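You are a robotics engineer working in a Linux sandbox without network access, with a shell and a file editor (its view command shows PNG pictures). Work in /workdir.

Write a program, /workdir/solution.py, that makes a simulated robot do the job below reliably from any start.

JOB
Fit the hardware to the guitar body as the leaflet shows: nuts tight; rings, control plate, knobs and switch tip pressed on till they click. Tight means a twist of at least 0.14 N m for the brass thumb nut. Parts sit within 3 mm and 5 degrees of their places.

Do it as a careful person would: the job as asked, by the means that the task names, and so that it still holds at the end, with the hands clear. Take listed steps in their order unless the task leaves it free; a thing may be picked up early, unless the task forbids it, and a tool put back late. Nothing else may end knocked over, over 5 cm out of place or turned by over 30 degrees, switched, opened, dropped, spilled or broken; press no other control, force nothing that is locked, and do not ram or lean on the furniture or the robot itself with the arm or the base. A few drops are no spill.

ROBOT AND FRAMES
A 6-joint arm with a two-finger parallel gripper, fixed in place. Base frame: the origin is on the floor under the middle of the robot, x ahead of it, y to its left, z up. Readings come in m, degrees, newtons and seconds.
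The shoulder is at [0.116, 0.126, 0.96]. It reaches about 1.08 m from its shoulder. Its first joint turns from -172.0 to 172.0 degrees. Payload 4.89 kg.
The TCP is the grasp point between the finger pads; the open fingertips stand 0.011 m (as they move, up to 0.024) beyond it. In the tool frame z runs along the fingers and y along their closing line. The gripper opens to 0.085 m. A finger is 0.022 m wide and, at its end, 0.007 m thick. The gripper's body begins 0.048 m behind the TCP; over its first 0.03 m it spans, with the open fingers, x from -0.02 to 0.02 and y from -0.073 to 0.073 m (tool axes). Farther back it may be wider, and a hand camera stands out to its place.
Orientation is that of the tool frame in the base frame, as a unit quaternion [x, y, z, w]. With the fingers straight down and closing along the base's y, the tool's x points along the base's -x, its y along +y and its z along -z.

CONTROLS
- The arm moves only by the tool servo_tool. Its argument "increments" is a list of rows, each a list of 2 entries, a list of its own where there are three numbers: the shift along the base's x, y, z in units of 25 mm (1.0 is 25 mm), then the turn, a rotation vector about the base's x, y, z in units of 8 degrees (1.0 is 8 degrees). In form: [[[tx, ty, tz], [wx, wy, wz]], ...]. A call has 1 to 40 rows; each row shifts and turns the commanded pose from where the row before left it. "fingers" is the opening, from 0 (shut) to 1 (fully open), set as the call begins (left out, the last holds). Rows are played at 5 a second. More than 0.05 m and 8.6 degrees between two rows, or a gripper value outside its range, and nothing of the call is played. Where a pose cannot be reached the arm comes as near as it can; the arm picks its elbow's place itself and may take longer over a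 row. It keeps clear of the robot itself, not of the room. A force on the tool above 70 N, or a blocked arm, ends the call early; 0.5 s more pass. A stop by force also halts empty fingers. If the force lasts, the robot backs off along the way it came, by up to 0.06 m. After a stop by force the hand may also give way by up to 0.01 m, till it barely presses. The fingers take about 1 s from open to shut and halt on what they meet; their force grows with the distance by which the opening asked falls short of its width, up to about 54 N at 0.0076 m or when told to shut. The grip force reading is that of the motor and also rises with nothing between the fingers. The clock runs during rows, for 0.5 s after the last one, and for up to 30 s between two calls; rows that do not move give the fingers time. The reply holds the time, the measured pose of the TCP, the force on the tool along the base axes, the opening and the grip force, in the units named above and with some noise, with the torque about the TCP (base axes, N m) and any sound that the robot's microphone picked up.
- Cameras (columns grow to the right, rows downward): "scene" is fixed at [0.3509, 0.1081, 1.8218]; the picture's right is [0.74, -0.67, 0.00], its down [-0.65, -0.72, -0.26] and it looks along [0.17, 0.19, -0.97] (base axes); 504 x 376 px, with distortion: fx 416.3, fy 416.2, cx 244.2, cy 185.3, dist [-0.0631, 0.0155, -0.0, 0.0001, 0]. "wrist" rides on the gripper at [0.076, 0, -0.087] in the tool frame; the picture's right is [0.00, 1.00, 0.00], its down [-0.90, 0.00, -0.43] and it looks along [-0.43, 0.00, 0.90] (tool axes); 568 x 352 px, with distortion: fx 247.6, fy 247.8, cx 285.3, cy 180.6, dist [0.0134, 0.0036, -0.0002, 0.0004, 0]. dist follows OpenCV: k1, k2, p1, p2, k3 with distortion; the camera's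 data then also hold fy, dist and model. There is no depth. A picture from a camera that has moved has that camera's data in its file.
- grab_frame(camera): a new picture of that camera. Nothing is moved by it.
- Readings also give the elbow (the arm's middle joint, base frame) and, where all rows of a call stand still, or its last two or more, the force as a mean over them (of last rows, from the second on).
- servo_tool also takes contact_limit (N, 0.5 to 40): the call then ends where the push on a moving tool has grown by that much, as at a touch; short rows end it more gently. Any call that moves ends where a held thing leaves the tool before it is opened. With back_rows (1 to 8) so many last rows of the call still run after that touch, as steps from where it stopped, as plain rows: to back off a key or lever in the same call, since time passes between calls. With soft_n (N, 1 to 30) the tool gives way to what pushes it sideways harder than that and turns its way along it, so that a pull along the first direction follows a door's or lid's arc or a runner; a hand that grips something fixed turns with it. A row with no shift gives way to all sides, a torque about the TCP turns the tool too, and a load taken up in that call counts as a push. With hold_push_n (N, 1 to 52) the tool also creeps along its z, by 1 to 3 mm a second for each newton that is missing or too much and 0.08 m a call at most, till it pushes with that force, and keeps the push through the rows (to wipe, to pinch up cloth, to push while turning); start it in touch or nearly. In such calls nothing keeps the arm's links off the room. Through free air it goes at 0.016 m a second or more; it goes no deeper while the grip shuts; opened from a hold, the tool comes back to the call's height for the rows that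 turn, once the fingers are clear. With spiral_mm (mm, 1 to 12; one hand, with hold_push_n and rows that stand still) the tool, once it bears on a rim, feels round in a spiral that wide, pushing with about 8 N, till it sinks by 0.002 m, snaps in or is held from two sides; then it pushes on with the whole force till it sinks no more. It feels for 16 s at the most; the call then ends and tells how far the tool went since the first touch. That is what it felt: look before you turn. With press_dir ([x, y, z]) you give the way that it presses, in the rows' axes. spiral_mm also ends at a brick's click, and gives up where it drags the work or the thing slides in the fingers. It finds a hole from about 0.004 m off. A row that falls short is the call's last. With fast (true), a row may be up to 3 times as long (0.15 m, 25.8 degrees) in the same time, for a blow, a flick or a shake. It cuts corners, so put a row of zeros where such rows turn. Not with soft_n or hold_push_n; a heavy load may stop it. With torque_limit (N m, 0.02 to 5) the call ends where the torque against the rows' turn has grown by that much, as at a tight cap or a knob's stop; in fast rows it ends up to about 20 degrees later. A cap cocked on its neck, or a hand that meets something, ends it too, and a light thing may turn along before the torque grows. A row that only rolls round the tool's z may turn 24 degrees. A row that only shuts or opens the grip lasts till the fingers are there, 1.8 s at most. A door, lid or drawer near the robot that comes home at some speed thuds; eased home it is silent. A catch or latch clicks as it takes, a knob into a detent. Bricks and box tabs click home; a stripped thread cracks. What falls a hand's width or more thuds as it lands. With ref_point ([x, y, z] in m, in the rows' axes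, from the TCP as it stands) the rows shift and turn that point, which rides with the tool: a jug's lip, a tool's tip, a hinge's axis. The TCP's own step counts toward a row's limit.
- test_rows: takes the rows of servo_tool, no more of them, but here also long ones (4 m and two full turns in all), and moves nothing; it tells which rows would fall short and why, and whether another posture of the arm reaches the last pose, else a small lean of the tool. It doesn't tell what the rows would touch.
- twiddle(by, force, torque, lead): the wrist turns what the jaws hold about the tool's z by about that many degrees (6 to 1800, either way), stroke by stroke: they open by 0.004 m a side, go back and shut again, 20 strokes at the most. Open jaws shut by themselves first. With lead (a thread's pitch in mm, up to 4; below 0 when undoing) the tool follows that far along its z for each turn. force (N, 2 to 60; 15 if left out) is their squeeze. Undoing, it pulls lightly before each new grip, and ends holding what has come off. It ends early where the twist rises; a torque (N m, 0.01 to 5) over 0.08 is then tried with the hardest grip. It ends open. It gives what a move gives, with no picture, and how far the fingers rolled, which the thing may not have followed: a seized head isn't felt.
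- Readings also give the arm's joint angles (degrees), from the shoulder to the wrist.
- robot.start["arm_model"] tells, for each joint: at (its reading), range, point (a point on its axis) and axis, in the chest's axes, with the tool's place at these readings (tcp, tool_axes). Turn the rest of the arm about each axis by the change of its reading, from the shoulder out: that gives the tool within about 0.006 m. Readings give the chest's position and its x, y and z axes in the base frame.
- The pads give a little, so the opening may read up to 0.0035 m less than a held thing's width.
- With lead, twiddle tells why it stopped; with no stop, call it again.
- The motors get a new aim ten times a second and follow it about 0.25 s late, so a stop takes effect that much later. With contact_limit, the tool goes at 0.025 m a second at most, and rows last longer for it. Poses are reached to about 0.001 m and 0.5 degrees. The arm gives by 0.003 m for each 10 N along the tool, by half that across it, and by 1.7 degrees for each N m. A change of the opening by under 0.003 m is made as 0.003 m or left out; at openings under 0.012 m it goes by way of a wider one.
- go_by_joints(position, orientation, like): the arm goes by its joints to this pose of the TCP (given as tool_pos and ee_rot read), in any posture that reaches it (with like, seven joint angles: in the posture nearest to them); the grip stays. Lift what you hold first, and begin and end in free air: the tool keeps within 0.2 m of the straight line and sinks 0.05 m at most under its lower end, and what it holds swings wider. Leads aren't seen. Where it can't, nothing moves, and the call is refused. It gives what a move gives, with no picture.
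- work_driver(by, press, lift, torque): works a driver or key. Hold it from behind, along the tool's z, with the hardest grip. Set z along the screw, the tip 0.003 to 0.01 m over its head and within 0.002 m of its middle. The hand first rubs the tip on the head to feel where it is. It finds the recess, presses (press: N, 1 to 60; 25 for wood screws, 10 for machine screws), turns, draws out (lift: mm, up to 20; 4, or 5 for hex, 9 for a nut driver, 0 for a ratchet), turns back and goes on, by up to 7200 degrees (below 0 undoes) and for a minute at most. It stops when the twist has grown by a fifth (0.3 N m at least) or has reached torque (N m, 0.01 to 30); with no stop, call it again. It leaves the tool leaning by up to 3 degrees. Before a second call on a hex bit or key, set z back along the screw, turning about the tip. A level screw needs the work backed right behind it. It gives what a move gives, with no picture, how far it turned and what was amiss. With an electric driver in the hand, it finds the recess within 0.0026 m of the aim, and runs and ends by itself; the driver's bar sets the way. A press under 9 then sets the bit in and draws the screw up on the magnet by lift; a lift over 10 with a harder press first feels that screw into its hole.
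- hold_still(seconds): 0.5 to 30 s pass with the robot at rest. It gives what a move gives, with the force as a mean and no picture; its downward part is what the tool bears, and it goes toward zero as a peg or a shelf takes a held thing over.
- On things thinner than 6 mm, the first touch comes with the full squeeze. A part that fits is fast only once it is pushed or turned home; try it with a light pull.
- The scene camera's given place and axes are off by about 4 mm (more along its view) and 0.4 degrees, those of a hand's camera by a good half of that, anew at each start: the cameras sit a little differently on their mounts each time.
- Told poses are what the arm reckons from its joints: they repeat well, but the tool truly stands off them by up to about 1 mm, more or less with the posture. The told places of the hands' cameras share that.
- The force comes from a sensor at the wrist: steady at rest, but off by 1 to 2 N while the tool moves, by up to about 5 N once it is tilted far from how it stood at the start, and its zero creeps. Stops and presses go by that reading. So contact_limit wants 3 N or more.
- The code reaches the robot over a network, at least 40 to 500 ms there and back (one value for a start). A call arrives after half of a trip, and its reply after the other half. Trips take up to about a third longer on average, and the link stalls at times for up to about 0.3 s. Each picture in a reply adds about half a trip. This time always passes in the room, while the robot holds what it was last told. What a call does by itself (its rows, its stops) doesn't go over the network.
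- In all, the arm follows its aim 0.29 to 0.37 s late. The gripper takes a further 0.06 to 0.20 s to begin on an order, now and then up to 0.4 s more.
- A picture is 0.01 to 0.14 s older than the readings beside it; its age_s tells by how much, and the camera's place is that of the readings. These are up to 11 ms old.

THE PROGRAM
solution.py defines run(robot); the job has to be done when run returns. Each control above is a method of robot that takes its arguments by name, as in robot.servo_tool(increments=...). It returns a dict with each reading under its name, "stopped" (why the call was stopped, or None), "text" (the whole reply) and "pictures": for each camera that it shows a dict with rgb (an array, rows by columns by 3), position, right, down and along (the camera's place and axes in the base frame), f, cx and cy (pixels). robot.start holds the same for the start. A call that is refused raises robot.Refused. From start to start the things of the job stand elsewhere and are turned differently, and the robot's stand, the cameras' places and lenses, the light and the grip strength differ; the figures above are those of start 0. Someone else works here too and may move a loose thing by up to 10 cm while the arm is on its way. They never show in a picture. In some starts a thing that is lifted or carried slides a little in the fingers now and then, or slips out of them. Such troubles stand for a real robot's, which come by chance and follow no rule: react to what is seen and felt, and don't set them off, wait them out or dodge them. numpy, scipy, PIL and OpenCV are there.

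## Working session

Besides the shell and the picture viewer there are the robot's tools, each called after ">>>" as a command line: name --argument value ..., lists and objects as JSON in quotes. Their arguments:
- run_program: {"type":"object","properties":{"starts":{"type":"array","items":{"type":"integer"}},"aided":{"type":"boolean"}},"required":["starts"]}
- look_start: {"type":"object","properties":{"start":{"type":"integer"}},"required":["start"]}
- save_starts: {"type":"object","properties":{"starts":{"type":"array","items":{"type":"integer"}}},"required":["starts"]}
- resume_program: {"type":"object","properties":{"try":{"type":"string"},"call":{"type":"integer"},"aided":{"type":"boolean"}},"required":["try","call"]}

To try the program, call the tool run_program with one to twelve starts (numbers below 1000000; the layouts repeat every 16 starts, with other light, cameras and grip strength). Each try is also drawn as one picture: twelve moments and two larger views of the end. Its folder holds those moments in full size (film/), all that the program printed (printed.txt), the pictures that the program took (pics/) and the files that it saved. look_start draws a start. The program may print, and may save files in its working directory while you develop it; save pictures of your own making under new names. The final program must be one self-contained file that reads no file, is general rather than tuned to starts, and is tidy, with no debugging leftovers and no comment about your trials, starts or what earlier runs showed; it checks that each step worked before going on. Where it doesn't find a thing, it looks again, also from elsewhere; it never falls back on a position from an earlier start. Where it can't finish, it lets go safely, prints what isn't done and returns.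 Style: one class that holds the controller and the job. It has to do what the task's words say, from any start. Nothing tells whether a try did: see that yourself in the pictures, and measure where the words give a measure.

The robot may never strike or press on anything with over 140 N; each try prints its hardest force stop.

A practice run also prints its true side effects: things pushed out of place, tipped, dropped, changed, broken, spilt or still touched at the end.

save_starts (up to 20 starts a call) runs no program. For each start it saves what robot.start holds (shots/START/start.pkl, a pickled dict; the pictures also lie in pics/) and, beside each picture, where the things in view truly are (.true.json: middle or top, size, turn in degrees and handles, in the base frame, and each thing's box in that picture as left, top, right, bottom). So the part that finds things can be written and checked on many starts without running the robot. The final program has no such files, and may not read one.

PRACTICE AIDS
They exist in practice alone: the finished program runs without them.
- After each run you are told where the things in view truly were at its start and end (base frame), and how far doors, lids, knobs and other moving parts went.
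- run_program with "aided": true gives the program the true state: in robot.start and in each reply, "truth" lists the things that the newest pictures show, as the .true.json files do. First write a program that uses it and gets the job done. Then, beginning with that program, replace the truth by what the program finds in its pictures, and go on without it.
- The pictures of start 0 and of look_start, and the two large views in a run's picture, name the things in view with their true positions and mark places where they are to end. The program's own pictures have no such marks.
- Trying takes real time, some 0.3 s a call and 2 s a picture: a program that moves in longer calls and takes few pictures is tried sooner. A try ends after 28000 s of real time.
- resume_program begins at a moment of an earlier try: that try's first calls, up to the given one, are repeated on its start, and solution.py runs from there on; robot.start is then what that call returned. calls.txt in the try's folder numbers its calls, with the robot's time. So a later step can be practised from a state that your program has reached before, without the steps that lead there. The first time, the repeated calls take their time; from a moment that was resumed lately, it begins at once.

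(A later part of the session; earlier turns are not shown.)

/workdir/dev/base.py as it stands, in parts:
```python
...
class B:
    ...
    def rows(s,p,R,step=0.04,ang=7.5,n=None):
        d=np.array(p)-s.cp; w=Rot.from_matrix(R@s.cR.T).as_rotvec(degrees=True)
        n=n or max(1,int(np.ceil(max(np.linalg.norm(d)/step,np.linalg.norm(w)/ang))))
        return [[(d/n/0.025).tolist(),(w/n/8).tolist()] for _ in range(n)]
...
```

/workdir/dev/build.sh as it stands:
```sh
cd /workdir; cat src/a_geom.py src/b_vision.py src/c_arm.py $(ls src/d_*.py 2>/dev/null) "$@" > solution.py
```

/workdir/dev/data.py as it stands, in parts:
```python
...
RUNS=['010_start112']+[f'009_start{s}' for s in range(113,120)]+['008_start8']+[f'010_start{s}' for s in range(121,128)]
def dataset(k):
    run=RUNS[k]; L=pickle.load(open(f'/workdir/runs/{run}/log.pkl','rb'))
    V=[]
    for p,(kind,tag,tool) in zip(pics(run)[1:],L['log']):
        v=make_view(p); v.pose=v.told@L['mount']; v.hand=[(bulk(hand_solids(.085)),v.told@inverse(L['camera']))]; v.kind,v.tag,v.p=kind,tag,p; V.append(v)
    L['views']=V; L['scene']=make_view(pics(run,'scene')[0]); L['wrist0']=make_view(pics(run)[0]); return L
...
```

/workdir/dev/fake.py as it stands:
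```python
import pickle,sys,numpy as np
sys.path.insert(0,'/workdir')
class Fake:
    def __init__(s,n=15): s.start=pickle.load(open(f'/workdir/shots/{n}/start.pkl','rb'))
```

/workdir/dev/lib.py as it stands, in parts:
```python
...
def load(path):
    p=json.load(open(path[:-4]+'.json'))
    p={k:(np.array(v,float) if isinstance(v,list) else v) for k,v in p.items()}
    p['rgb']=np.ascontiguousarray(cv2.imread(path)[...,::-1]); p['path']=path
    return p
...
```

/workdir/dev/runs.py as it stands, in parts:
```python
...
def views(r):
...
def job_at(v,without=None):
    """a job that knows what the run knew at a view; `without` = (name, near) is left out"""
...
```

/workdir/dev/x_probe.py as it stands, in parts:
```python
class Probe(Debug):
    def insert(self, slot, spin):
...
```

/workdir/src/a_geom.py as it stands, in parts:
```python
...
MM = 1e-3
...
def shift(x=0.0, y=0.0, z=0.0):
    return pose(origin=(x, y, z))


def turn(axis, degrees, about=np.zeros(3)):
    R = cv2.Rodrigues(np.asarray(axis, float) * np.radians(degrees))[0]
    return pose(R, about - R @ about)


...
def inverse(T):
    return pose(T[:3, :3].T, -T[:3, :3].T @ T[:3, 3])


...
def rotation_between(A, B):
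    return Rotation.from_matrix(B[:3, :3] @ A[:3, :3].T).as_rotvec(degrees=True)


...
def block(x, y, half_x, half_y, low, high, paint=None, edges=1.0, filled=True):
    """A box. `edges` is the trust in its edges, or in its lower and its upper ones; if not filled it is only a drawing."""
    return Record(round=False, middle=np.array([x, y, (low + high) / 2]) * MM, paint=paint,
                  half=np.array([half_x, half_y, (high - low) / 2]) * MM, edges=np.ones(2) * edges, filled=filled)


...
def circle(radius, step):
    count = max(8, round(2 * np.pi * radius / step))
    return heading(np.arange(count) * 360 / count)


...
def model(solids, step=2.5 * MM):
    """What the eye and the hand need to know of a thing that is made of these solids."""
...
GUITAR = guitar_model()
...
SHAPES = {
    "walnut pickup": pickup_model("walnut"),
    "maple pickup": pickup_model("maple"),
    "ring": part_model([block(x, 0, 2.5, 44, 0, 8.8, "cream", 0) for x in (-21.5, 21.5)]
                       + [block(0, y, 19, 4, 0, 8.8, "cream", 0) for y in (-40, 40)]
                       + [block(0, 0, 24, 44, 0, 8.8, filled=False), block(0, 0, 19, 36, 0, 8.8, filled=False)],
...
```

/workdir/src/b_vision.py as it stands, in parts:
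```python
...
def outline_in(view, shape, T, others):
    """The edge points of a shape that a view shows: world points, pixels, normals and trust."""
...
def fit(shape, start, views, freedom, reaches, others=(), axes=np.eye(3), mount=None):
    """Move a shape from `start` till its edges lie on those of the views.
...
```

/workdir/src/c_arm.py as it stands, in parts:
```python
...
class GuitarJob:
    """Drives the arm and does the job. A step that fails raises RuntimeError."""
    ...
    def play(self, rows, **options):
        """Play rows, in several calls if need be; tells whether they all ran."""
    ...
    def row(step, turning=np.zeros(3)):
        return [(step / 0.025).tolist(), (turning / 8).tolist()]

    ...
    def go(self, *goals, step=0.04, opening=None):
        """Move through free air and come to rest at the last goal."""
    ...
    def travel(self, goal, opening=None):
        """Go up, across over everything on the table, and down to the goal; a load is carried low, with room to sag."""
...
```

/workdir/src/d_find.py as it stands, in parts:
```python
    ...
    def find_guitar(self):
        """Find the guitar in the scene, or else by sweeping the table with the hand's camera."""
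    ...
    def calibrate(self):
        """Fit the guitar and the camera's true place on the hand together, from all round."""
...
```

>>> run_program --starts '[9,15]'

```text
start 9: the program ran to its end; ended at 321 s after 183 calls; force stops 0; side effects: gtr plate is still touched; picture: runs/034_start9/film.png
truly, at the start (base frame, m): guitar body middle [0.615, 0.523, 0.773], turned -45.0 degrees; maple pickup middle [0.828, 0.391, 0.762], turned -42.0 degrees; walnut pickup middle [0.981, 0.32, 0.753], turned 156.0 degrees; bridge middle [0.392, 0.838, 0.756], turned -127.0 degrees; tailpiece middle [0.43, 0.776, 0.755], turned -45.0 degrees; pickup ring middle [0.741, 0.295, 0.753], turned -42.0 degrees; pickup ring middle [0.801, 0.241, 0.753], turned -42.0 degrees; brass thumb nut middle [0.476, 0.675, 0.746], turned 46.0 degrees; brass thumb nut middle [0.535, 0.771, 0.748], turned -20.0 degrees; control plate middle [0.364, 0.711, 0.764], turned -45.0 degrees; wooden knob middle [0.284, 0.764, 0.748], turned 93.0 degrees; wooden knob middle [0.364, 0.576, 0.748], turned 107.0 degrees; switch tip middle [0.342, 0.791, 0.755], turned 144.0 degrees; pickup board middle [0.808, 0.309, 0.744], turned -42.0 degrees
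truly, at the end (base frame, m): guitar body middle [0.615, 0.523, 0.773], turned -45.0 degrees; maple pickup middle [0.828, 0.391, 0.762], turned -42.0 degrees; walnut pickup middle [0.981, 0.32, 0.753], turned 156.0 degrees; bridge middle [0.392, 0.838, 0.756], turned -127.0 degrees; tailpiece middle [0.43, 0.776, 0.755], turned -45.0 degrees; pickup ring middle [0.741, 0.295, 0.753], turned -42.0 degrees; pickup ring middle [0.801, 0.241, 0.753], turned -42.0 degrees; brass thumb nut middle [0.476, 0.675, 0.746], turned 46.0 degrees; brass thumb nut middle [0.535, 0.771, 0.748], turned -20.0 degrees; control plate middle [0.502, 0.502, 0.8], turned -45.0 degrees; wooden knob middle [0.284, 0.764, 0.748], turned 93.0 degrees; wooden knob middle [0.364, 0.576, 0.748], turned 107.0 degrees; switch tip middle [0.341, 0.792, 0.755], turned 129.0 degrees; hardware board middle [0.382, 0.728, 0.744], turned -45.0 degrees; pickup board middle [0.808, 0.309, 0.744], turned -42.0 degrees; guitar leaflet middle [0.824, 0.728, 0.873], turned -48.0 degrees
[56] PROBE 0 0 touch [0.1, -0.1, -0.3] z -0.4 F [0.7, -0.1, 2.1] M [0.134, 0.05, -0.01] at [-36.0, 64.0, 0.0]
[66] PROBE 1.6 0 touch [1.6, 0.2, -0.2] z -0.3 F [0.8, -0.3, 2.7] M [0.106, 0.078, 0.01] at [-38.0, 41.0, 0.0]
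[74] PROBE -1.6 0 touch [-1.5, -0.2, 0.9] z 0.7 F [0.2, 0.9, 2.9] M [-0.184, -0.001, -0.01] at [-5.0, -71.0, 0.0]
[85] PROBE 0 1.6 touch [0.1, 2.1, -0.0] z -0.0 F [0.3, -0.2, 1.3] M [0.091, 0.064, 0.02] at [-62.0, 74.0, 0.0]
[95] PROBE 0 -1.6 free [0.3, -1.3, -4.2]
[104] PROBE 1.6 1.6 touch [1.6, 1.7, 0.2] z 0.0 F [0.5, -0.8, 2.8] M [0.141, 0.072, -0.01] at [-28.0, 62.0, 0.0]
[113] PROBE -1.6 1.6 touch [-1.8, 1.3, 0.9] z 0.8 F [0.7, -0.1, 1.3] M [-0.036, 0.092, -0.0] at [-89.0, -15.0, 0.0]
[122] PROBE 1.6 -1.6 free [1.5, -1.6, -5.0]
[133] PROBE 0.8 0 touch [0.5, -0.6, -0.6] z 0.4 F [1.5, -0.6, 4.2] M [0.141, 0.128, -0.04] at [-42.0, 41.0, 0.0]
[149] PROBE -0.8 0 touch [-0.5, -0.1, -0.0] z -0.2 F [1.1, -0.1, 1.6] M [-0.063, -0.022, 0.03] at [-7.0, -33.0, 0.0]
[158] PROBE 0 0.8 touch [0.0, 0.7, 0.5] z 0.4 F [1.2, -0.3, 2.8] M [0.162, 0.135, -0.02] at [-63.0, 57.0, 0.0]
[166] PROBE 0 -0.8 touch [0.5, -1.2, -1.1] z -0.9 F [1.4, -0.1, 2.2] M [0.106, 0.036, -0.05] at [-36.0, 48.0, 0.0]
[182] PROBE 0 0 touch [0.1, -0.8, -1.0] z 0.1 F [1.8, -0.7, 4.0] M [0.147, 0.15, -0.04] at [-51.0, 44.0, 0.0]
['stopped', 'text', 't', 'tool_pos', 'ee_rot', 'force', 'moment', 'grip_width', 'gripper_force', 'joint angles', 'elbow', "joints allow a turn about the tool's z of", 'chest position', 'chest axes', 'pictures'] t: 321.3
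tool_pos: [0.5033, 0.5018, 0.8151]
ee_rot: [0.924, -0.383, -0.005, 0.002]
force: [-0.5, 0.1, -2.0]
moment: [-0.02, -0.06, -0.03]
grip_width: 0.03
gripper_force: 42.8
joint angles: [36.9, 36.2, 0.0, 92.4, 128.3, 89.6, -98.1]
elbow: [0.257, 0.1561, 1.303]
joints allow a turn about the tool's z of: [270.0, -70.0]
chest position: [0.0, -0.0001, 0.9602]
chest axes: [[1.0, 0.0, 0.0], [0.0, 1.0, 0.0], [0.0, 0.0, 1.0]]
[183] end t321 cpu 68

start 15: the program ran to its end; ended at 332 s after 181 calls; force stops 0; side effects: gtr plate is still touched; picture: runs/034_start15/film.png
truly, at the start (base frame, m): guitar body middle [0.589, 0.441, 0.773], turned -45.0 degrees; maple pickup middle [0.848, 0.24, 0.762], turned 139.0 degrees; walnut pickup middle [0.867, 0.149, 0.762], turned -136.0 degrees; bridge middle [0.366, 0.705, 0.756], turned -45.0 degrees; tailpiece middle [0.395, 0.67, 0.755], turned -45.0 degrees; pickup ring middle [0.717, 0.169, 0.753], turned -52.0 degrees; pickup ring middle [0.766, 0.106, 0.753], turned -52.0 degrees; brass thumb nut middle [0.445, 0.616, 0.755], turned -176.0 degrees; brass thumb nut middle [0.462, 0.752, 0.746], turned -22.0 degrees; control plate middle [0.329, 0.605, 0.764], turned -45.0 degrees; wooden knob middle [0.252, 0.515, 0.748], turned -5.0 degrees; wooden knob middle [0.322, 0.539, 0.757], turned 113.0 degrees; switch tip middle [0.332, 0.477, 0.746], turned -153.0 degrees
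truly, at the end (base frame, m): guitar body middle [0.589, 0.441, 0.773], turned -45.0 degrees; maple pickup middle [0.848, 0.24, 0.762], turned 139.0 degrees; walnut pickup middle [0.867, 0.149, 0.762], turned -136.0 degrees; bridge middle [0.366, 0.705, 0.756], turned -45.0 degrees; tailpiece middle [0.395, 0.67, 0.755], turned -45.0 degrees; pickup ring middle [0.717, 0.169, 0.753], turned -52.0 degrees; pickup ring middle [0.766, 0.106, 0.753], turned -52.0 degrees; brass thumb nut middle [0.445, 0.616, 0.755], turned -176.0 degrees; brass thumb nut middle [0.462, 0.752, 0.746], turned -22.0 degrees; control plate middle [0.475, 0.421, 0.802], turned -45.0 degrees; wooden knob middle [0.252, 0.515, 0.748], turned -5.0 degrees; wooden knob middle [0.322, 0.539, 0.757], turned 113.0 degrees; switch tip middle [0.332, 0.477, 0.746], turned -153.0 degrees; hardware board middle [0.346, 0.622, 0.744], turned -45.0 degrees; guitar leaflet middle [0.783, 0.632, 0.873], turned -48.0 degrees; pickup board middle [0.785, 0.172, 0.744], turned -52.0 degrees
[54] PROBE 0 0 touch [-0.1, 0.6, -1.5] z -1.5 F [0.2, 0.5, 1.2] M [-0.014, 0.028, -0.03] at [-33.0, -24.0, 0.0]
[65] PROBE 1.6 0 touch [1.1, 0.3, -1.4] z -1.4 F [-0.9, 0.8, 1.5] M [-0.057, 0.014, -0.05] at [9.0, -58.0, 0.0]
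[76] PROBE -1.6 0 touch [-1.0, 0.1, -0.7] z -0.9 F [0.5, 0.8, 2.0] M [-0.028, -0.071, 0.01] at [22.0, -26.0, -0.0]
[83] PROBE 0 1.6 free [0.2, 1.5, -4.6]
[93] PROBE 0 -1.6 touch [0.2, -1.6, -0.3] z -0.5 F [0.3, 1.0, 2.9] M [-0.233, -0.035, 0.011] at [7.0, -92.0, 0.0]
[104] PROBE 1.6 1.6 touch [0.9, 1.5, -1.9] z -2.2 F [-0.2, -0.2, 1.7] M [0.007, 0.177, -0.04] at [-97.0, 3.0, 0.0]
[120] PROBE -1.6 1.6 touch [-2.0, 1.7, -0.3] z -0.5 F [-0.0, 0.8, 2.2] M [-0.163, -0.022, -0.01] at [5.0, -84.0, 0.0]
[128] PROBE 1.6 -1.6 touch [1.6, -2.0, -0.5] z -0.7 F [-0.0, 0.0, 2.6] M [-0.099, 0.057, 0.01] at [-21.0, -42.0, 0.0]
[142] PROBE 0.8 0 touch [1.1, 0.2, -0.9] z -1.1 F [1.2, 1.8, 1.4] M [-0.156, 0.226, -0.01] at [-147.0, -172.0, 1.0]
[150] PROBE -0.8 0 touch [-0.4, 0.4, -1.5] z -1.3 F [-1.1, 2.4, 1.8] M [-0.028, -0.014, -0.07] at [8.0, -66.0, 0.0]
[162] PROBE 0 0.8 free [-0.2, 0.9, -3.9]
[171] PROBE 0 -0.8 touch [-0.2, -0.9, -0.4] z -0.5 F [-0.1, -0.1, 2.4] M [-0.106, -0.049, 0.01] at [21.0, -45.0, -0.0]
[180] PROBE 0 0 touch [-0.6, 0.5, -1.7] z -1.9 F [0.6, 1.0, 1.5] M [-0.064, 0.149, -0.01] at [-95.0, -76.0, 0.0]
['stopped', 'text', 't', 'tool_pos', 'ee_rot', 'force', 'moment', 'grip_width', 'gripper_force', 'joint angles', 'elbow', "joints allow a turn about the tool's z of", 'chest position', 'chest axes', 'pictures'] t: 332.2
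tool_pos: [0.4745, 0.4217, 0.8177]
ee_rot: [0.924, -0.383, 0.007, 0.007]
force: [0.8, 0.5, -0.9]
moment: [-0.09, 0.1, -0.02]
grip_width: 0.03
gripper_force: 41.0
joint angles: [32.9, 27.9, 0.0, 106.7, 134.5, 91.1, -102.2]
elbow: [0.2228, 0.1139, 1.3359]
joints allow a turn about the tool's z of: [270.0, -70.0]
chest position: [0.0001, -0.0, 0.9601]
chest axes: [[1.0, 0.0, 0.0], [0.0, 1.0, 0.0], [0.0, 0.0, 1.0]]
[181] end t332 cpu 64
```

```bash
cd /workdir && bash dev/build.sh && grep -E "inhand|guitar|calibrated|felt|picked" runs/034_start9/log.txt | cut -c1-150 | head -16;  grep -E "inhand|guitar|calibrated|felt|picked" runs/034_start15/log.txt | cut -c1-150 | head -16; cat > dev/t9.py <<'E'
import sys; sys.path.insert(0,'/workdir/dev')
from runs import *
ims=[]
for run in ('034_start9','034_start15'):
    V=views(run); c=[k for k in V.calls if 'take_bearings' in V.info[k]['why']][2]; v=V[c]; job=job_at(v)
    name,T=v.e['held']; S=SHAPES[name]; print(c)
    im=np.ascontiguousarray(cv2.resize(v.p['rgb'][...,::-1],None,fx=3,fy=3,interpolation=cv2.INTER_CUBIC))
    for sh,P,col,oth in ((S,T,(0,255,0),[]),(GUITAR,job.guitar,(255,255,0),[(S,T)])):
        for q in outline_in(v,sh,P,oth)[1]: cv2.circle(im,tuple(np.round(q*3+1).astype(int)),1,col,-1)
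    ims.append(im[:900,450:1300])
cv2.imwrite('dev/a.png',np.hstack(ims))
E
python3 dev/t9.py
```

```text
[18 t38] felt -0.7 0.7801 [1.8, -0.9, 2.8, -0.1, 0.2, 0.1]
[18 t38] calibrated [0.6177, 0.5235, 0.7794] -45.2 score 0.58 mount [1.8, -1.3, 3.4, -0.1, 0.2, 0.1]
[44 t118]    picked w30.0 edges [0.74, 0.7] moved [0.3, -0.5, -0.0] off [-0.1, 0.0, 0.0, 0.0, -0.3, 0.0]
[46 t122]    inhand [-1.6, 0.1, -0.1] [0.0, -0.5, 0.3] [0.69, 0.5, 0.43, 0.4, 0.32, 0.68, 0.62, 0.35, 0.54, 0.3, 0.23] w30.0 
[46 t122]    guitar [0.1, -0.3, 0.0, -0.0, -0.0, -0.1] [0.77]
[48 t124]    inhand [-0.1, 0.0, 0.0] [0.0, 0.0, 0.0] [0.69, 0.69, 0.7, 0.7, 0.31, 0.69, 0.69, 0.65, 0.61, 0.27, 0.19] w30.0 
[48 t124]    guitar [-0.0, -0.1, 0.0, 0.0, 0.0, 0.0] [0.76]
[59 t140]    inhand [0.0, 0.0, -0.0] [0.0, 0.2, 0.1] [0.69, 0.7, 0.7, 0.71, 0.32, 0.69, 0.69, 0.65, 0.62, 0.29, 0.2] w30.0 
[59 t140]    guitar [-0.1, -0.1, 0.0, -0.0, -0.0, 0.0] [0.74]
[69 t155]    inhand [0.1, 0.0, -0.1] [0.0, 0.1, 0.0] [0.69, 0.7, 0.7, 0.71, 0.29, 0.69, 0.7, 0.65, 0.61, 0.25, 0.18] w30.0 
[69 t155]    guitar [-0.2, 0.2, 0.0, 0.0, 0.0, -0.1] [0.75]
[77 t166]    inhand [-0.1, -0.0, -0.0] [0.0, 0.0, -0.0] [0.69, 0.69, 0.69, 0.69, 0.28, 0.69, 0.69, 0.64, 0.6, 0.3, 0.2] w30.0 
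[77 t166]    guitar [0.1, -0.3, -0.0, -0.0, -0.0, -0.1] [0.76]
[88 t182]    inhand [0.1, 0.0, -0.1] [0.0, 0.1, 0.0] [0.68, 0.69, 0.7, 0.7, 0.29, 0.68, 0.68, 0.65, 0.61, 0.34, 0.23] w30.0 
[88 t182]    guitar [0.1, -0.0, 0.0, 0.0, 0.0, 0.0] [0.74]
[98 t197]    inhand [-0.0, -0.0, -0.0] [0.0, 0.0, -0.0] [0.69, 0.69, 0.69, 0.7, 0.32, 0.69, 0.69, 0.65, 0.67, 0.31, 0.22] w30.0 
[18 t41] felt 0.5 0.779 [2.1, 1.3, 2.2, -0.2, -0.3, 0.0]
[18 t41] calibrated [0.5894, 0.4416, 0.7795] -45.0 score 0.59 mount [2.1, 1.5, 1.8, -0.2, -0.3, 0.0]
[44 t122]    picked w30.0 edges [0.74, 0.74] moved [0.2, 0.2, 0.0] off [-0.4, 0.0, -0.4, 0.0, 0.1, 0.0]
[46 t126]    inhand [0.9, 0.5, 0.1] [0.0, 0.2, 0.1] [0.68, 0.64, 0.63, 0.59, 0.58, 0.67, 0.67, 0.57, 0.57, 0.52, 0.18] w30.0 
[46 t126]    guitar [0.3, -0.1, 0.0, 0.0, 0.0, 0.0] [0.74]
[48 t129]    inhand [0.2, -0.0, 0.1] [0.1, -0.2, -0.0] [0.68, 0.69, 0.69, 0.69, 0.54, 0.69, 0.67, 0.66, 0.58, 0.27, 0.2] w30.0 
[48 t129]    guitar [0.0, 0.0, 0.0, 0.0, 0.0, -0.0] [0.67]
[57 t142]    inhand [-0.0, 0.0, -0.0] [0.0, 0.0, 0.0] [0.69, 0.69, 0.7, 0.7, 0.52, 0.68, 0.68, 0.66, 0.6, 0.26, 0.21] w30.0 
[57 t142]    guitar [0.0, -0.3, 0.0, 0.0, 0.0, -0.0] [0.69]
[68 t160]    inhand [-0.0, -0.0, 0.1] [0.1, -0.1, 0.0] [0.69, 0.68, 0.7, 0.7, 0.51, 0.69, 0.67, 0.66, 0.6, 0.27, 0.23] w30.0 
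[68 t160]    guitar [-0.3, 0.2, 0.0, 0.0, 0.0, -0.1] [0.7]
[79 t176]    inhand [0.0, 0.0, 0.0] [0.1, -0.0, 0.0] [0.69, 0.69, 0.69, 0.63, 0.51, 0.69, 0.68, 0.66, 0.59, 0.26, 0.23] w30.0 
[79 t176]    guitar [0.3, -0.4, -0.0, 0.0, 0.0, 0.0] [0.69]
[86 t187]    inhand [-0.0, 0.0, 0.0] [0.0, -0.0, 0.0] [0.69, 0.69, 0.69, 0.69, 0.51, 0.69, 0.68, 0.65, 0.6, 0.26, 0.22] w30.0 
[86 t187]    guitar [-0.1, 0.1, 0.0, 0.0, 0.0, 0.1] [0.71]
[96 t202]    inhand [0.0, -0.0, 0.1] [0.0, -0.4, -0.0] [0.68, 0.67, 0.68, 0.68, 0.51, 0.68, 0.67, 0.66, 0.59, 0.27, 0.21] w30.0 
59
57
```

View /workdir/dev/a.png

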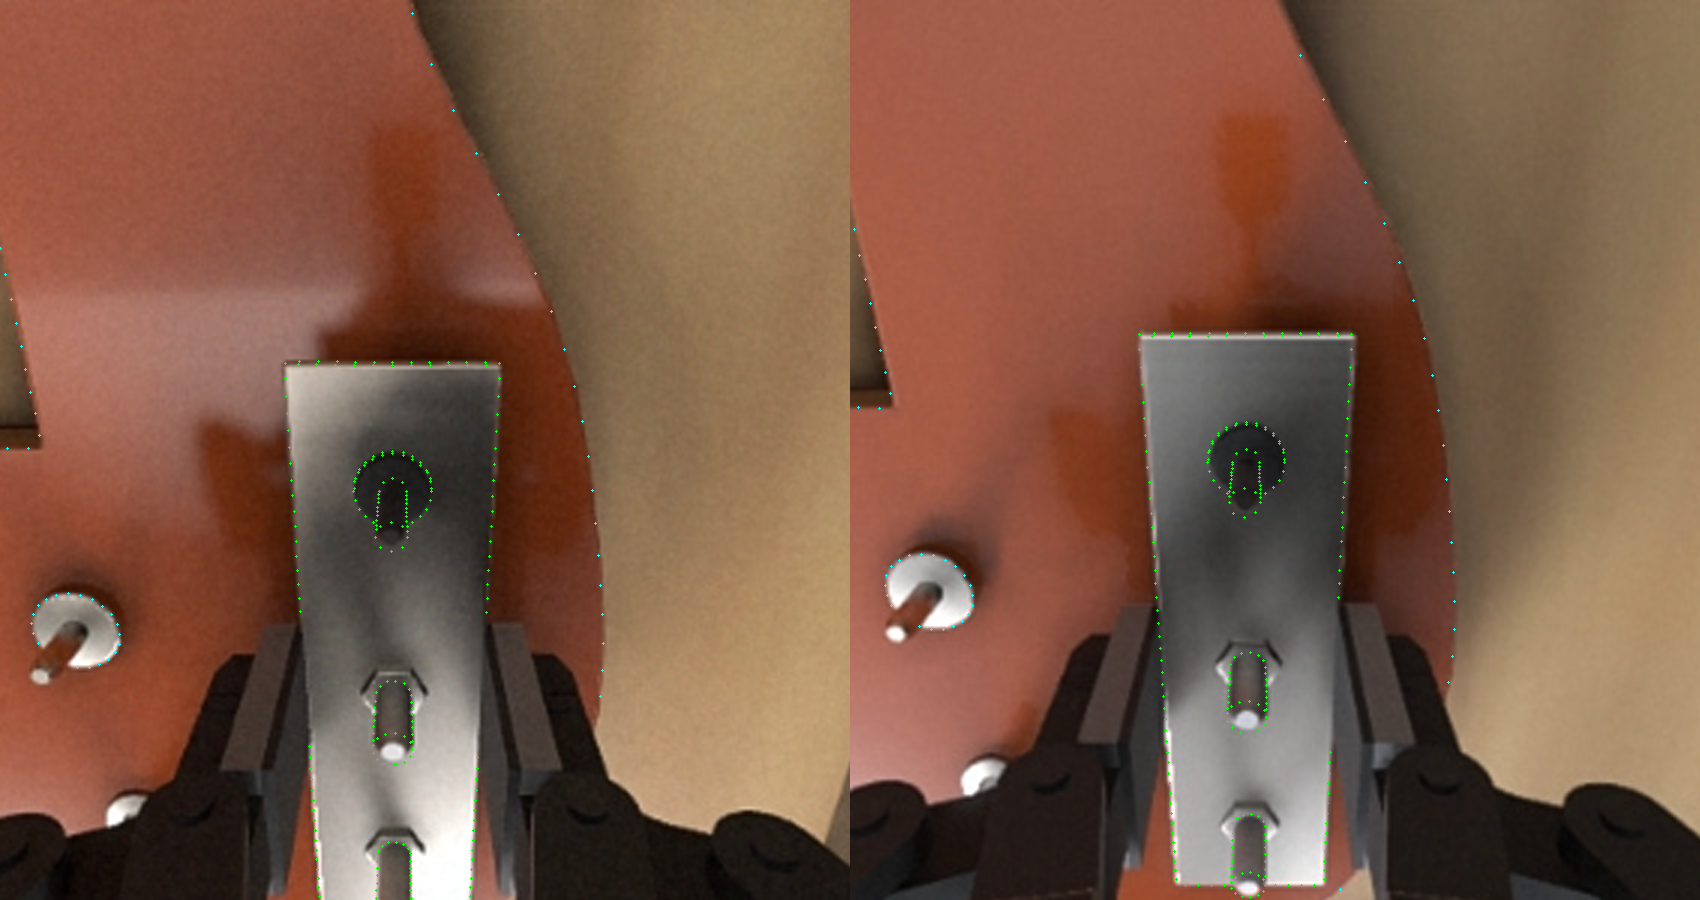

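```bash
cd /workdir && cat > dev/t9.py <<'E'
import sys; sys.path.insert(0,'/workdir/dev')
from runs import *
feat={'ctrl+':block(-66.1+46.7,-96,0,10,0,0,filled=False),'ctrl-':block(-66.1-46.7,-96,0,10,0,0,filled=False),'side+':block(-66.1,-96+10.8,44,0,0,0,filled=False),'side-':block(-66.1,-96-10.8,44,0,0,0,filled=False)}
ims=[]
for run in ('034_start9','034_start15','030_start9','026_start15','026_start14','026_start4','023_start12','023_start13','029_start8','030_start1'):
    V=views(run); cs=[k for k in V.calls if 'calibrate' in V.info[k]['why']]; later=V[[k for k in V.calls if k>cs[-1]][0]]
    mount=inverse(later.told)@later.pose; job=job_at(later); vs=[V[c] for c in cs]; out=[]
    for v in vs: v.pose=v.told@mount
    for n,b in feat.items():
        sh=model([b,block(0,0,1,1,-30,-29,edges=0)],1.0*MM); o=[]
        for v in vs:
            T=fit(sh,job.guitar,[v],(3 if 'ctrl' in n else .01,3 if 'side' in n else .01,.01,.001,.001,.001),(3,2,1.5,1.2,1.2))
            o.append(((inverse(job.guitar)@T)[0 if 'ctrl' in n else 1,3]*1e3).round(1))
        out.append('%s %s'%(n,' '.join('%4.1f'%x for x in o)))
    print(run.ljust(12),' | '.join(out))
E
python3 dev/t9.py
```

```text
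034_start9   ctrl+ -0.1 -0.4 -0.2  1.3  0.0 | ctrl- -0.1  0.1 -0.1 -0.7  0.1 | side+  0.1 -0.1  0.0  0.1  0.1 | side- -0.1  0.2  0.6  0.1  0.1
034_start15  ctrl+ -0.3 -0.3 -0.5  0.2 -0.1 | ctrl-  0.0  0.3  0.0 -0.0 -0.2 | side+ -0.1 -0.2 -0.1  0.0 -0.2 | side-  0.4  0.3  0.9  0.4  0.3
030_start9   ctrl+ -0.4 -0.4 -0.3 -0.3  0.1 | ctrl- -0.1  0.1  0.0 -0.7  0.1 | side+  0.3  0.0 -0.0  0.1  0.0 | side- -0.3  0.2 -0.4  0.0  0.2
026_start15  ctrl+ -0.2 -0.3 -0.6  0.1 -0.0 | ctrl-  0.1  0.3  0.1 -0.2 -0.1 | side+ -0.2 -0.2 -0.2  0.0 -0.2 | side-  0.4  0.3  1.1  0.4  0.4
026_start14  ctrl+ -0.4 -0.2 -0.2  0.2  0.0 | ctrl- -0.2  0.3  0.1  0.1 -0.1 | side+  0.0 -0.2  0.1  0.1  0.0 | side- -0.3  0.1  0.9  0.2  0.1
026_start4   ctrl+ -0.3 -0.6 -0.5 -0.2 -0.1 | ctrl- -0.0  0.2  0.1 -0.3  0.0 | side+  0.2 -0.3 -0.2 -0.0  0.0 | side- -0.0  0.0 -0.3 -0.2  0.2
023_start12  ctrl+ -0.2 -0.8 -0.5  1.2  0.1 | ctrl- -0.2 -0.3 -0.0 -0.0  0.4 | side+  0.5 -0.3  0.2  0.1  0.3 | side- -0.2 -0.1 -0.2 -0.2  0.3
023_start13  ctrl+ -0.5 -0.5 -0.5 -0.2 -0.1 | ctrl- -0.1  0.6  0.2 -0.4 -0.1 | side+ -0.2  0.1 -0.1  0.1 -0.1 | side-  0.5  0.3 -0.5 -0.2 -0.1
029_start8   ctrl+ -0.7 -0.9 -0.5  1.1 -0.2 | ctrl- -0.2 -0.0  0.0 -0.7  0.0 | side+  0.5  0.0  0.2 -0.3  0.1 | side-  0.1  0.2 -0.3 -0.3  0.1
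030_start1   ctrl+ -0.3 -0.9 -0.5 -0.5 -0.0 | ctrl-  0.1 -0.0  0.4 -0.9  0.1 | side+ -0.0 -0.1 -0.2 -0.2 -0.2 | side-  0.4  0.3  1.0  0.0  0.4
```

```bash
cd /workdir && head -c 1500 runs/034_start9/calls.txt; ls runs/034_start9 runs/009_start113 | head -30; cat dev/data.py | head -40
```

```text
1 1.1 s servo_tool
2 4.6 s servo_tool
3 4.7 s grab_frame
4 8.7 s servo_tool
5 8.8 s grab_frame
6 14.2 s servo_tool
7 14.2 s grab_frame
8 17.9 s servo_tool
9 17.9 s grab_frame
10 22.9 s servo_tool
11 23.0 s grab_frame
12 27.0 s servo_tool
13 27.0 s grab_frame
14 30.4 s servo_tool
15 31.9 s servo_tool
16 35.1 s servo_tool
17 36.4 s servo_tool
18 37.9 s servo_tool
19 41.4 s servo_tool
20 41.5 s grab_frame
21 43.4 s servo_tool
22 43.5 s grab_frame
23 45.4 s servo_tool
24 45.5 s grab_frame
25 50.1 s servo_tool
26 50.1 s grab_frame
27 52.3 s servo_tool
28 52.4 s grab_frame
29 54.5 s servo_tool
30 54.6 s grab_frame
31 90.9 s servo_tool
32 91.0 s grab_frame
33 94.5 s servo_tool
34 94.6 s grab_frame
35 105.3 s servo_tool
36 105.3 s grab_frame
37 106.5 s servo_tool
38 108.0 s servo_tool
39 110.1 s servo_tool
40 111.6 s servo_tool
41 113.1 s servo_tool
42 115.0 s servo_tool
43 116.5 s servo_tool
44 117.8 s servo_tool
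45 122.1 s servo_tool
46 122.2 s grab_frame
47 124.1 s servo_tool
48 124.1 s grab_frame
49 125.8 s servo_tool
50 127.3 s servo_tool
51 128.8 s servo_tool
52 130.2 s servo_tool
53 131.7 s servo_tool
54 133.0 s servo_tool
55 135.2 s servo_tool
56 137.8 s servo_tool
57 139.1 s servo_tool
58 140.2 s servo_tool
59 140.2 s grab_frame
60 141.8 s servo_tool
61 143.3 s servo_tool
62 144.8 s servo_tool
63 146.3 s servo_tool
64 147.6 s servo_tool
65 150.0 s servo_tool
66 152.4 s servo_tool
67 153.8 s servo_tool
68 154.8 s servo_tool
69 154.9 s grab_frame
70 156.5 s servo_tool
71 158.0runs/009_start113:
calls.txt
film
film.png
log.pkl
pics
printed.txt
solution.py

runs/034_start9:
calls.txt
film
film.png
log.txt
pics
printed.txt
solution.py
views.pkl
import sys,pickle,glob,os; sys.path[:0]=['/workdir/dev','/workdir']
from lib import *
from solution import *
NAMES={'pickup ring':'ring','brass thumb nut':'nut','wooden knob':'knob'}
RUNS=['010_start112']+[f'009_start{s}' for s in range(113,120)]+['008_start8']+[f'010_start{s}' for s in range(121,128)]
def dataset(k):
    run=RUNS[k]; L=pickle.load(open(f'/workdir/runs/{run}/log.pkl','rb'))
    V=[]
    for p,(kind,tag,tool) in zip(pics(run)[1:],L['log']):
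        v=make_view(p); v.pose=v.told@L['mount']; v.hand=[(bulk(hand_solids(.085)),v.told@inverse(L['camera']))]; v.kind,v.tag,v.p=kind,tag,p; V.append(v)
    L['views']=V; L['scene']=make_view(pics(run,'scene')[0]); L['wrist0']=make_view(pics(run)[0]); return L
def draw(v,items,gain=1.0,scale=2,box=None):
    im=cv2.resize(np.clip(v.image[...,::-1]*gain,0,255).astype(np.uint8),None,fx=scale,fy=scale,interpolation=cv2.INTER_CUBIC)
    for S,T in items:
        for u in outline_in(v,S,T,())[1]: cv2.circle(im,tuple(np.round((u+.5)*scale-.5).astype(int)),1,(0,255,0),-1)
    return im
```

```bash
cd /workdir && cat > dev/t9.py <<'E'
import sys; sys.path.insert(0,'/workdir/dev')
from data import *
for k in range(16):
    L=dataset(k); D=[]
    for v,(kind,tag,tool) in zip(L['views'],L['log']):
        look=v.told@inverse(L['camera']); d=inverse(tool)@look
        D.append(np.r_[d[:3,3]*1e3,rotation_between(np.eye(4),d)])
    D=np.array(D); C=L['camera']
    print(RUNS[k],'mean',D.mean(0).round(2),'sd',D.std(0).round(2),'cam',(C[:3,3]*1e3).round(1))
E
python3 dev/t9.py; python3 - <<'E'
import pickle,numpy as np
for s in (0,9,15):
    try: d=pickle.load(open(f'/workdir/shots/{s}/start.pkl','rb'))
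    except Exception as e: print(e); continue
    p=d['pictures']['wrist']; print(d['tool_pos'],d['ee_rot'],{k:v for k,v in p.items() if k!='rgb'})
E
cat runs/034_start9/pics/*wrist.json | head -c 1500; ls runs/034_start9/pics | head
```

```text
010_start112 mean [ 1.98  1.56 -2.21 -0.22  0.36 -1.67] sd [16.72  7.24 14.42  3.53  3.53 38.82] cam [ 76.7   0.3 -87.2]
009_start113 mean [ 4.03  0.8  -1.98  0.53 -0.09  7.62] sd [16.4   7.54 14.53  2.66  1.61 41.78] cam [ 74.8   0.  -87.3]
009_start114 mean [ 4.01  1.24 -1.97 -0.24 -0.2  -1.28] sd [15.37  9.23 14.34  2.55  1.78 42.82] cam [ 75.   -0.6 -87.4]
009_start115 mean [ 4.05  0.43 -1.49 -0.38 -0.4  -0.91] sd [15.67 10.01 14.42  2.29  1.98 41.89] cam [ 74.6   0.6 -87.8]
009_start116 mean [ 2.38  0.91 -2.22 -0.13 -0.35 -0.84] sd [15.06 10.04 14.22  2.56  1.58 41.9 ] cam [ 76.1   0.6 -87.2]
009_start117 mean [ 2.94  1.65 -2.17 -0.21 -0.45 -0.9 ] sd [15.53  9.07 14.53  2.36  1.94 41.89] cam [ 76.2  -0.7 -87.4]
009_start118 mean [ 2.85  1.76 -1.96 -0.3  -0.27 -1.29] sd [15.76  8.08 14.29  2.48  1.8  42.85] cam [ 76.2  -0.7 -87.5]
009_start119 mean [ 2.95  0.39 -1.85 -0.26 -0.41 -0.82] sd [16.13  9.8  14.31  2.31  1.95 41.9 ] cam [ 75.5   0.6 -87.3]
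008_start8 mean [ 2.24 -0.21 -2.05 -0.03 -0.19 -1.65] sd [14.92  9.4  13.97  2.35  2.7  39.3 ] cam [ 75.9   0.5 -86.9]
010_start121 mean [ 2.01  0.94 -2.34 -0.2  -0.6  -0.87] sd [16.06  9.33 14.43  2.24  2.01 41.88] cam [ 76.5   0.6 -87.3]
010_start122 mean [ 3.81  1.06 -1.66 -0.25 -0.51 -0.89] sd [15.11  9.93 14.37  2.39  1.93 41.85] cam [ 74.9  -0.3 -87.6]
010_start123 mean [ 2.59  0.23 -1.77 -0.27 -0.48 -0.83] sd [16.57  9.21 14.27  2.31  1.95 41.88] cam [ 76.2   0.9 -87.5]
010_start124 mean [ 2.32  1.1  -2.34 -0.26 -0.42 -2.57] sd [16.68  6.7  14.52  2.76  1.58 42.39] cam [ 76.6   0.6 -87.3]
010_start125 mean [ 4.1   0.95 -1.88 -0.38 -0.56 -0.82] sd [15.3  10.12 14.35  2.26  2.   41.83] cam [ 74.5  -0.3 -87.5]
010_start126 mean [ 3.98  0.31 -2.13 -0.29 -0.44 -0.89] sd [15.86  9.83 14.37  2.37  1.91 41.85] cam [ 74.6   0.4 -87.2]
010_start127 mean [ 2.97  0.33 -1.99 -0.28 -0.55 -0.83] sd [15.98  9.94 14.26  2.3   2.01 41.92] cam [ 75.3   0.6 -87.4]
[0.4549, -0.0278, 1.0301] [-0.002, 1.0, 0.0, 0.001] {'position': array([ 0.3797, -0.0283,  1.1175]), 'right': array([-3.5e-03,  1.0e+00, -9.0e-04]), 'down': array([0.9012, 0.0036, 0.4333]), 'along': array([ 4.333e-01,  7.000e-04, -9.012e-01]), 'f': 247.6, 'cx': 285.3, 'cy': 180.6, 'fy': 247.8, 'dist': array([ 0.0134,  0.0036, -0.0002,  0.0004,  0.    ]), 'model': 'radial', 'age_s': 0.031}
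[0.5268, 0.3242, 1.0857] [0.001, 1.0, 0.001, 0.0] {'position': array([0.452 , 0.3244, 1.1731]), 'right': array([2.4e-03, 1.0e+00, 7.0e-04]), 'down': array([ 0.9017, -0.0025,  0.4322]), 'along': array([ 4.322e-01, -4.000e-04, -9.017e-01]), 'f': 247.6, 'cx': 285.3, 'cy': 180.6, 'fy': 247.8, 'dist': array([ 0.0134,  0.0036, -0.0002,  0.0004,  0.    ]), 'model': 'radial', 'age_s': 0.03}
[0.0374, 0.4879, 1.0526] [0.001, 1.0, -0.001, 0.002] {'position': array([-0.0392,  0.4887,  1.1398]), 'right': array([ 2.8e-03,  1.0e+00, -7.0e-04]), 'down': array([ 0.9012, -0.0022,  0.4333]), 'along': array([ 0.4333, -0.0019, -0.9012]), 'f': 247.6, 'cx': 285.3, 'cy': 180.6, 'fy': 247.8, 'dist': array([ 0.0134,  0.0036, -0.0002,  0.0004,  0.    ]), 'model': 'radial', 'age_s': 0.023}
{"position": [0.452, 0.3244, 1.1731], "right": [0.0024, 1.0, 0.0007], "down": [0.9017, -0.0025, 0.4322], "along": [0.4322, -0.0004, -0.9017], "f": 247.6, "cx": 285.3, "cy": 180.6, "fy": 247.8, "dist": [0.0134, 0.0036, -0.0002, 0.0004, 0], "model": "radial", "age_s": 0.03}{"position": [0.6275, 0.5285, 1.1803], "right": [0.5008, 0.8655, 0.0023], "down": [0.8327, -0.4825, 0.2718], "along": [0.2363, -0.1343, -0.9624], "f": 247.6, "cx": 285.3, "cy": 180.6, "fy": 247.8, "dist": [0.0134, 0.0036, -0.0002, 0.0004, 0], "model": "radial", "age_s": 0.031}{"position": [0.5357, 0.4683, 1.0367], "right": [-0.706, 0.7082, -0.0089], "down": [0.6383, 0.6416, 0.4254], "along": [0.307, 0.2947, -0.9049], "f": 247.6, "cx": 285.3, "cy": 180.6, "fy": 247.8, "dist": [0.0134, 0.0036, -0.0002, 0.0004, 0], "model": "radial", "age_s": 0.023}{"position": [0.5348, 0.617, 0.9517], "right": [1.0, 0.0005, 0.0053], "down": [-0.0019, -0.8998, 0.4364], "along": [0.0049, -0.4364, -0.8998], "f": 247.6, "cx": 285.3, "cy": 180.6, "fy": 247.8, "dist": [0.0134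, 0.0036, -0.0002, 0.0004, 0], "model": "radial", "age_s": 0.024}{"position": [0.4521, 0.5506, 0.9308], "right": [0.2543, 0.9663, 0.0404], "down": [0.7843, -0.2305, 0.5759], "along": [0.5658, -0.1147, -0.8165], "f": 247.6, "cx": 285.3, "cy": 180.6, "fy": 247.8, "dist": [0.0134, 0.0036, -0.0002, 0.0004, 0], "model": "radial", "age_s": 0.031}{"position": [0.6377, 0.3853, 0.9319], "right": [-0.9966, -0.0059, 0.0831], "down": [0.0417, 0.8279, 0.5594], "along": [-0.07000_scene.json
000_scene.png
000_wrist.json
000_wrist.png
003_wrist.json
003_wrist.png
006_wrist.json
006_wrist.png
009_wrist.json
009_wrist.png
```

```bash
cd /workdir && cat > dev/x_cam.py <<'E'


def run(robot):
    job = GuitarJob(robot); r = lambda T: np.r_[T[:3, 3] * 1e3, rotation_between(job.camera, T)].round(2).tolist()
    print("start", r(job.camera))
    for step in (shift(), shift(z=0.02), turn(Z, 60, job.tool[:3, 3]), turn(Y, 20, job.tool[:3, 3])):
        job.go(step @ job.tool); tool = job.tool; v = job.look(); a = r(inverse(tool) @ v.told)
        job.play([job.STILL] * 3); tool = job.tool; v = job.look()
        print(a, r(inverse(tool) @ v.told))
E
bash dev/build.sh dev/x_cam.py
```

```text
(no output)
```

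>>> run_program --starts '[9,15]'

```text
start 9: the program ran to its end; ended at 12 s after 16 calls; force stops 0; side effects: none; picture: runs/035_start9/film.png
truly, at the start (base frame, m): guitar body middle [0.615, 0.523, 0.773], turned -45.0 degrees; maple pickup middle [0.828, 0.391, 0.762], turned -42.0 degrees; walnut pickup middle [0.981, 0.32, 0.753], turned 156.0 degrees; bridge middle [0.392, 0.838, 0.756], turned -127.0 degrees; tailpiece middle [0.43, 0.776, 0.755], turned -45.0 degrees; pickup ring middle [0.741, 0.295, 0.753], turned -42.0 degrees; pickup ring middle [0.801, 0.241, 0.753], turned -42.0 degrees; brass thumb nut middle [0.476, 0.675, 0.746], turned 46.0 degrees; brass thumb nut middle [0.535, 0.771, 0.748], turned -20.0 degrees; control plate middle [0.364, 0.711, 0.764], turned -45.0 degrees; wooden knob middle [0.284, 0.764, 0.748], turned 93.0 degrees; wooden knob middle [0.364, 0.576, 0.748], turned 107.0 degrees; switch tip middle [0.342, 0.791, 0.755], turned 144.0 degrees; pickup board middle [0.808, 0.309, 0.744], turned -42.0 degrees
truly, at the end (base frame, m): guitar body middle [0.615, 0.523, 0.773], turned -45.0 degrees; maple pickup middle [0.828, 0.391, 0.762], turned -42.0 degrees; walnut pickup middle [0.981, 0.32, 0.753], turned 156.0 degrees; bridge middle [0.392, 0.838, 0.756], turned -127.0 degrees; tailpiece middle [0.43, 0.776, 0.755], turned -45.0 degrees; pickup ring middle [0.741, 0.295, 0.753], turned -42.0 degrees; pickup ring middle [0.801, 0.241, 0.753], turned -42.0 degrees; brass thumb nut middle [0.476, 0.675, 0.746], turned 46.0 degrees; brass thumb nut middle [0.535, 0.771, 0.748], turned -20.0 degrees; control plate middle [0.364, 0.711, 0.764], turned -45.0 degrees; wooden knob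 middle [0.284, 0.764, 0.748], turned 93.0 degrees; wooden knob middle [0.364, 0.576, 0.748], turned 107.0 degrees; switch tip middle [0.342, 0.791, 0.755], turned 144.0 degrees
start [74.8, 0.23, -87.4, 0.0, 0.0, 0.0]
[74.8, 0.23, -87.4, 0.01, -0.01, 0.01] [74.8, 0.23, -87.4, 0.01, -0.01, 0.01]
[74.9, 0.02, -87.1, 0.0, -0.02, 0.01] [74.8, 0.12, -87.1, 0.01, -0.01, 0.01]
[75.05, -0.84, -87.38, -0.02, 0.04, -0.04] [75.1, -0.75, -87.38, -0.01, 0.04, -0.0]
[75.45, -0.6, -87.76, 0.02, 0.05, 0.01] [75.43, -0.64, -87.85, -0.01, 0.13, 0.01]

start 15: the program ran to its end; ended at 14 s after 16 calls; force stops 0; side effects: none; picture: runs/035_start15/film.png
truly, at the start (base frame, m): guitar body middle [0.589, 0.441, 0.773], turned -45.0 degrees; maple pickup middle [0.848, 0.24, 0.762], turned 139.0 degrees; walnut pickup middle [0.867, 0.149, 0.762], turned -136.0 degrees; bridge middle [0.366, 0.705, 0.756], turned -45.0 degrees; tailpiece middle [0.395, 0.67, 0.755], turned -45.0 degrees; pickup ring middle [0.717, 0.169, 0.753], turned -52.0 degrees; pickup ring middle [0.766, 0.106, 0.753], turned -52.0 degrees; brass thumb nut middle [0.445, 0.616, 0.755], turned -176.0 degrees; brass thumb nut middle [0.462, 0.752, 0.746], turned -22.0 degrees; control plate middle [0.329, 0.605, 0.764], turned -45.0 degrees; wooden knob middle [0.252, 0.515, 0.748], turned -5.0 degrees; wooden knob middle [0.322, 0.539, 0.757], turned 113.0 degrees; switch tip middle [0.332, 0.477, 0.746], turned -153.0 degrees
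truly, at the end (base frame, m): guitar body middle [0.589, 0.441, 0.773], turned -45.0 degrees; maple pickup middle [0.848, 0.24, 0.762], turned 139.0 degrees; walnut pickup middle [0.867, 0.149, 0.762], turned -136.0 degrees; bridge middle [0.366, 0.705, 0.756], turned -45.0 degrees; tailpiece middle [0.395, 0.67, 0.755], turned -45.0 degrees; pickup ring middle [0.717, 0.169, 0.753], turned -52.0 degrees; pickup ring middle [0.766, 0.106, 0.753], turned -52.0 degrees; brass thumb nut middle [0.445, 0.616, 0.755], turned -176.0 degrees; brass thumb nut middle [0.462, 0.752, 0.746], turned -22.0 degrees; control plate middle [0.329, 0.605, 0.764], turned -45.0 degrees; wooden knob middle [0.252, 0.515, 0.748], turned -5.0 degrees; wooden knob middle [0.322, 0.539, 0.757], turned 113.0 degrees; switch tip middle [0.332, 0.477, 0.746], turned -153.0 degrees
start [76.25, 0.47, -87.51, 0.0, 0.0, 0.0]
[76.25, 0.47, -87.51, 0.0, -0.01, -0.0] [76.35, 0.47, -87.51, 0.01, -0.01, -0.0]
[76.65, 0.57, -87.41, -0.01, -0.01, -0.01] [76.75, 0.57, -87.41, -0.0, -0.01, -0.0]
[75.59, 0.69, -87.38, -0.05, -0.08, -0.01] [75.51, 0.84, -87.56, 0.05, -0.02, 0.02]
[75.83, 0.95, -86.94, 0.08, -0.16, -0.08] [75.68, 0.88, -87.07, 0.06, -0.07, -0.07]
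```

```bash
cd /workdir && cat > dev/x_cam.py <<'E'


def run(robot):
    import pickle
    job = GuitarJob(robot); job.find_guitar(); job.calibrate(); rows = []
    home = job.guitar @ shift(-0.09, 0, 0.05) @ turn(Y, 180) @ turn(Z, 180); job.travel(home, 0.085)
    def note(tag):
        tool = job.tool; v = job.look(); job.tool = tool
        G = fit(GUITAR, job.guitar, [v], (3, 3, 3, 0.01, 0.01, 1), (4, 3, 2, 1.5, 1.2, 1.2))
        rows.append((tag, tool, v.told, G, job.reply["t"]))
    note("first")
    for k in range(3):
        job.play([job.STILL] * 10); note("still")
    for k in range(10):
        job.play([job.row(np.full(3, 3 * MM)), job.row(np.full(3, -3 * MM)), job.STILL, job.STILL]); note("swing")
    for k in range(8):
        job.go(shift(z=0.01 * (k % 2 == 0)) @ home, step=0.005); note("z10")
    for k in range(8):
        job.go(shift(0.05, -0.08, 0.08) @ home @ turn(Z, 60), home); note("far")
    pickle.dump((rows, job.guitar, job.camera), open("rows.pkl", "wb"))
E
bash dev/build.sh dev/x_cam.py
```

```text
(no output)
```

>>> run_program --starts '[9]'

```text
start 9: the program ran to its end; ended at 115 s after 78 calls; force stops 0; side effects: none; picture: runs/036_start9/film.png
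truly, at the start (base frame, m): guitar body middle [0.615, 0.523, 0.773], turned -45.0 degrees; maple pickup middle [0.828, 0.391, 0.762], turned -42.0 degrees; walnut pickup middle [0.981, 0.32, 0.753], turned 156.0 degrees; bridge middle [0.392, 0.838, 0.756], turned -127.0 degrees; tailpiece middle [0.43, 0.776, 0.755], turned -45.0 degrees; pickup ring middle [0.741, 0.295, 0.753], turned -42.0 degrees; pickup ring middle [0.801, 0.241, 0.753], turned -42.0 degrees; brass thumb nut middle [0.476, 0.675, 0.746], turned 46.0 degrees; brass thumb nut middle [0.535, 0.771, 0.748], turned -20.0 degrees; control plate middle [0.364, 0.711, 0.764], turned -45.0 degrees; wooden knob middle [0.284, 0.764, 0.748], turned 93.0 degrees; wooden knob middle [0.364, 0.576, 0.748], turned 107.0 degrees; switch tip middle [0.342, 0.791, 0.755], turned 144.0 degrees; pickup board middle [0.808, 0.309, 0.744], turned -42.0 degrees
truly, at the end (base frame, m): guitar body middle [0.615, 0.523, 0.773], turned -45.0 degrees; maple pickup middle [0.828, 0.391, 0.762], turned -42.0 degrees; walnut pickup middle [0.981, 0.32, 0.753], turned 156.0 degrees; bridge middle [0.392, 0.838, 0.756], turned -127.0 degrees; tailpiece middle [0.43, 0.776, 0.755], turned -45.0 degrees; pickup ring middle [0.741, 0.295, 0.753], turned -42.0 degrees; pickup ring middle [0.801, 0.241, 0.753], turned -42.0 degrees; brass thumb nut middle [0.476, 0.675, 0.746], turned 46.0 degrees; brass thumb nut middle [0.535, 0.771, 0.748], turned -20.0 degrees; control plate middle [0.364, 0.711, 0.764], turned -45.0 degrees; wooden knob middle [0.284, 0.764, 0.748], turned 93.0 degrees; wooden knob middle [0.364, 0.576, 0.748], turned 107.0 degrees; switch tip middle [0.342, 0.791, 0.755], turned 144.0 degrees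; hardware board middle [0.382, 0.728, 0.744], turned -45.0 degrees; guitar leaflet middle [0.824, 0.728, 0.873], turned -48.0 degrees; pickup board middle [0.808, 0.309, 0.744], turned -42.0 degrees
```

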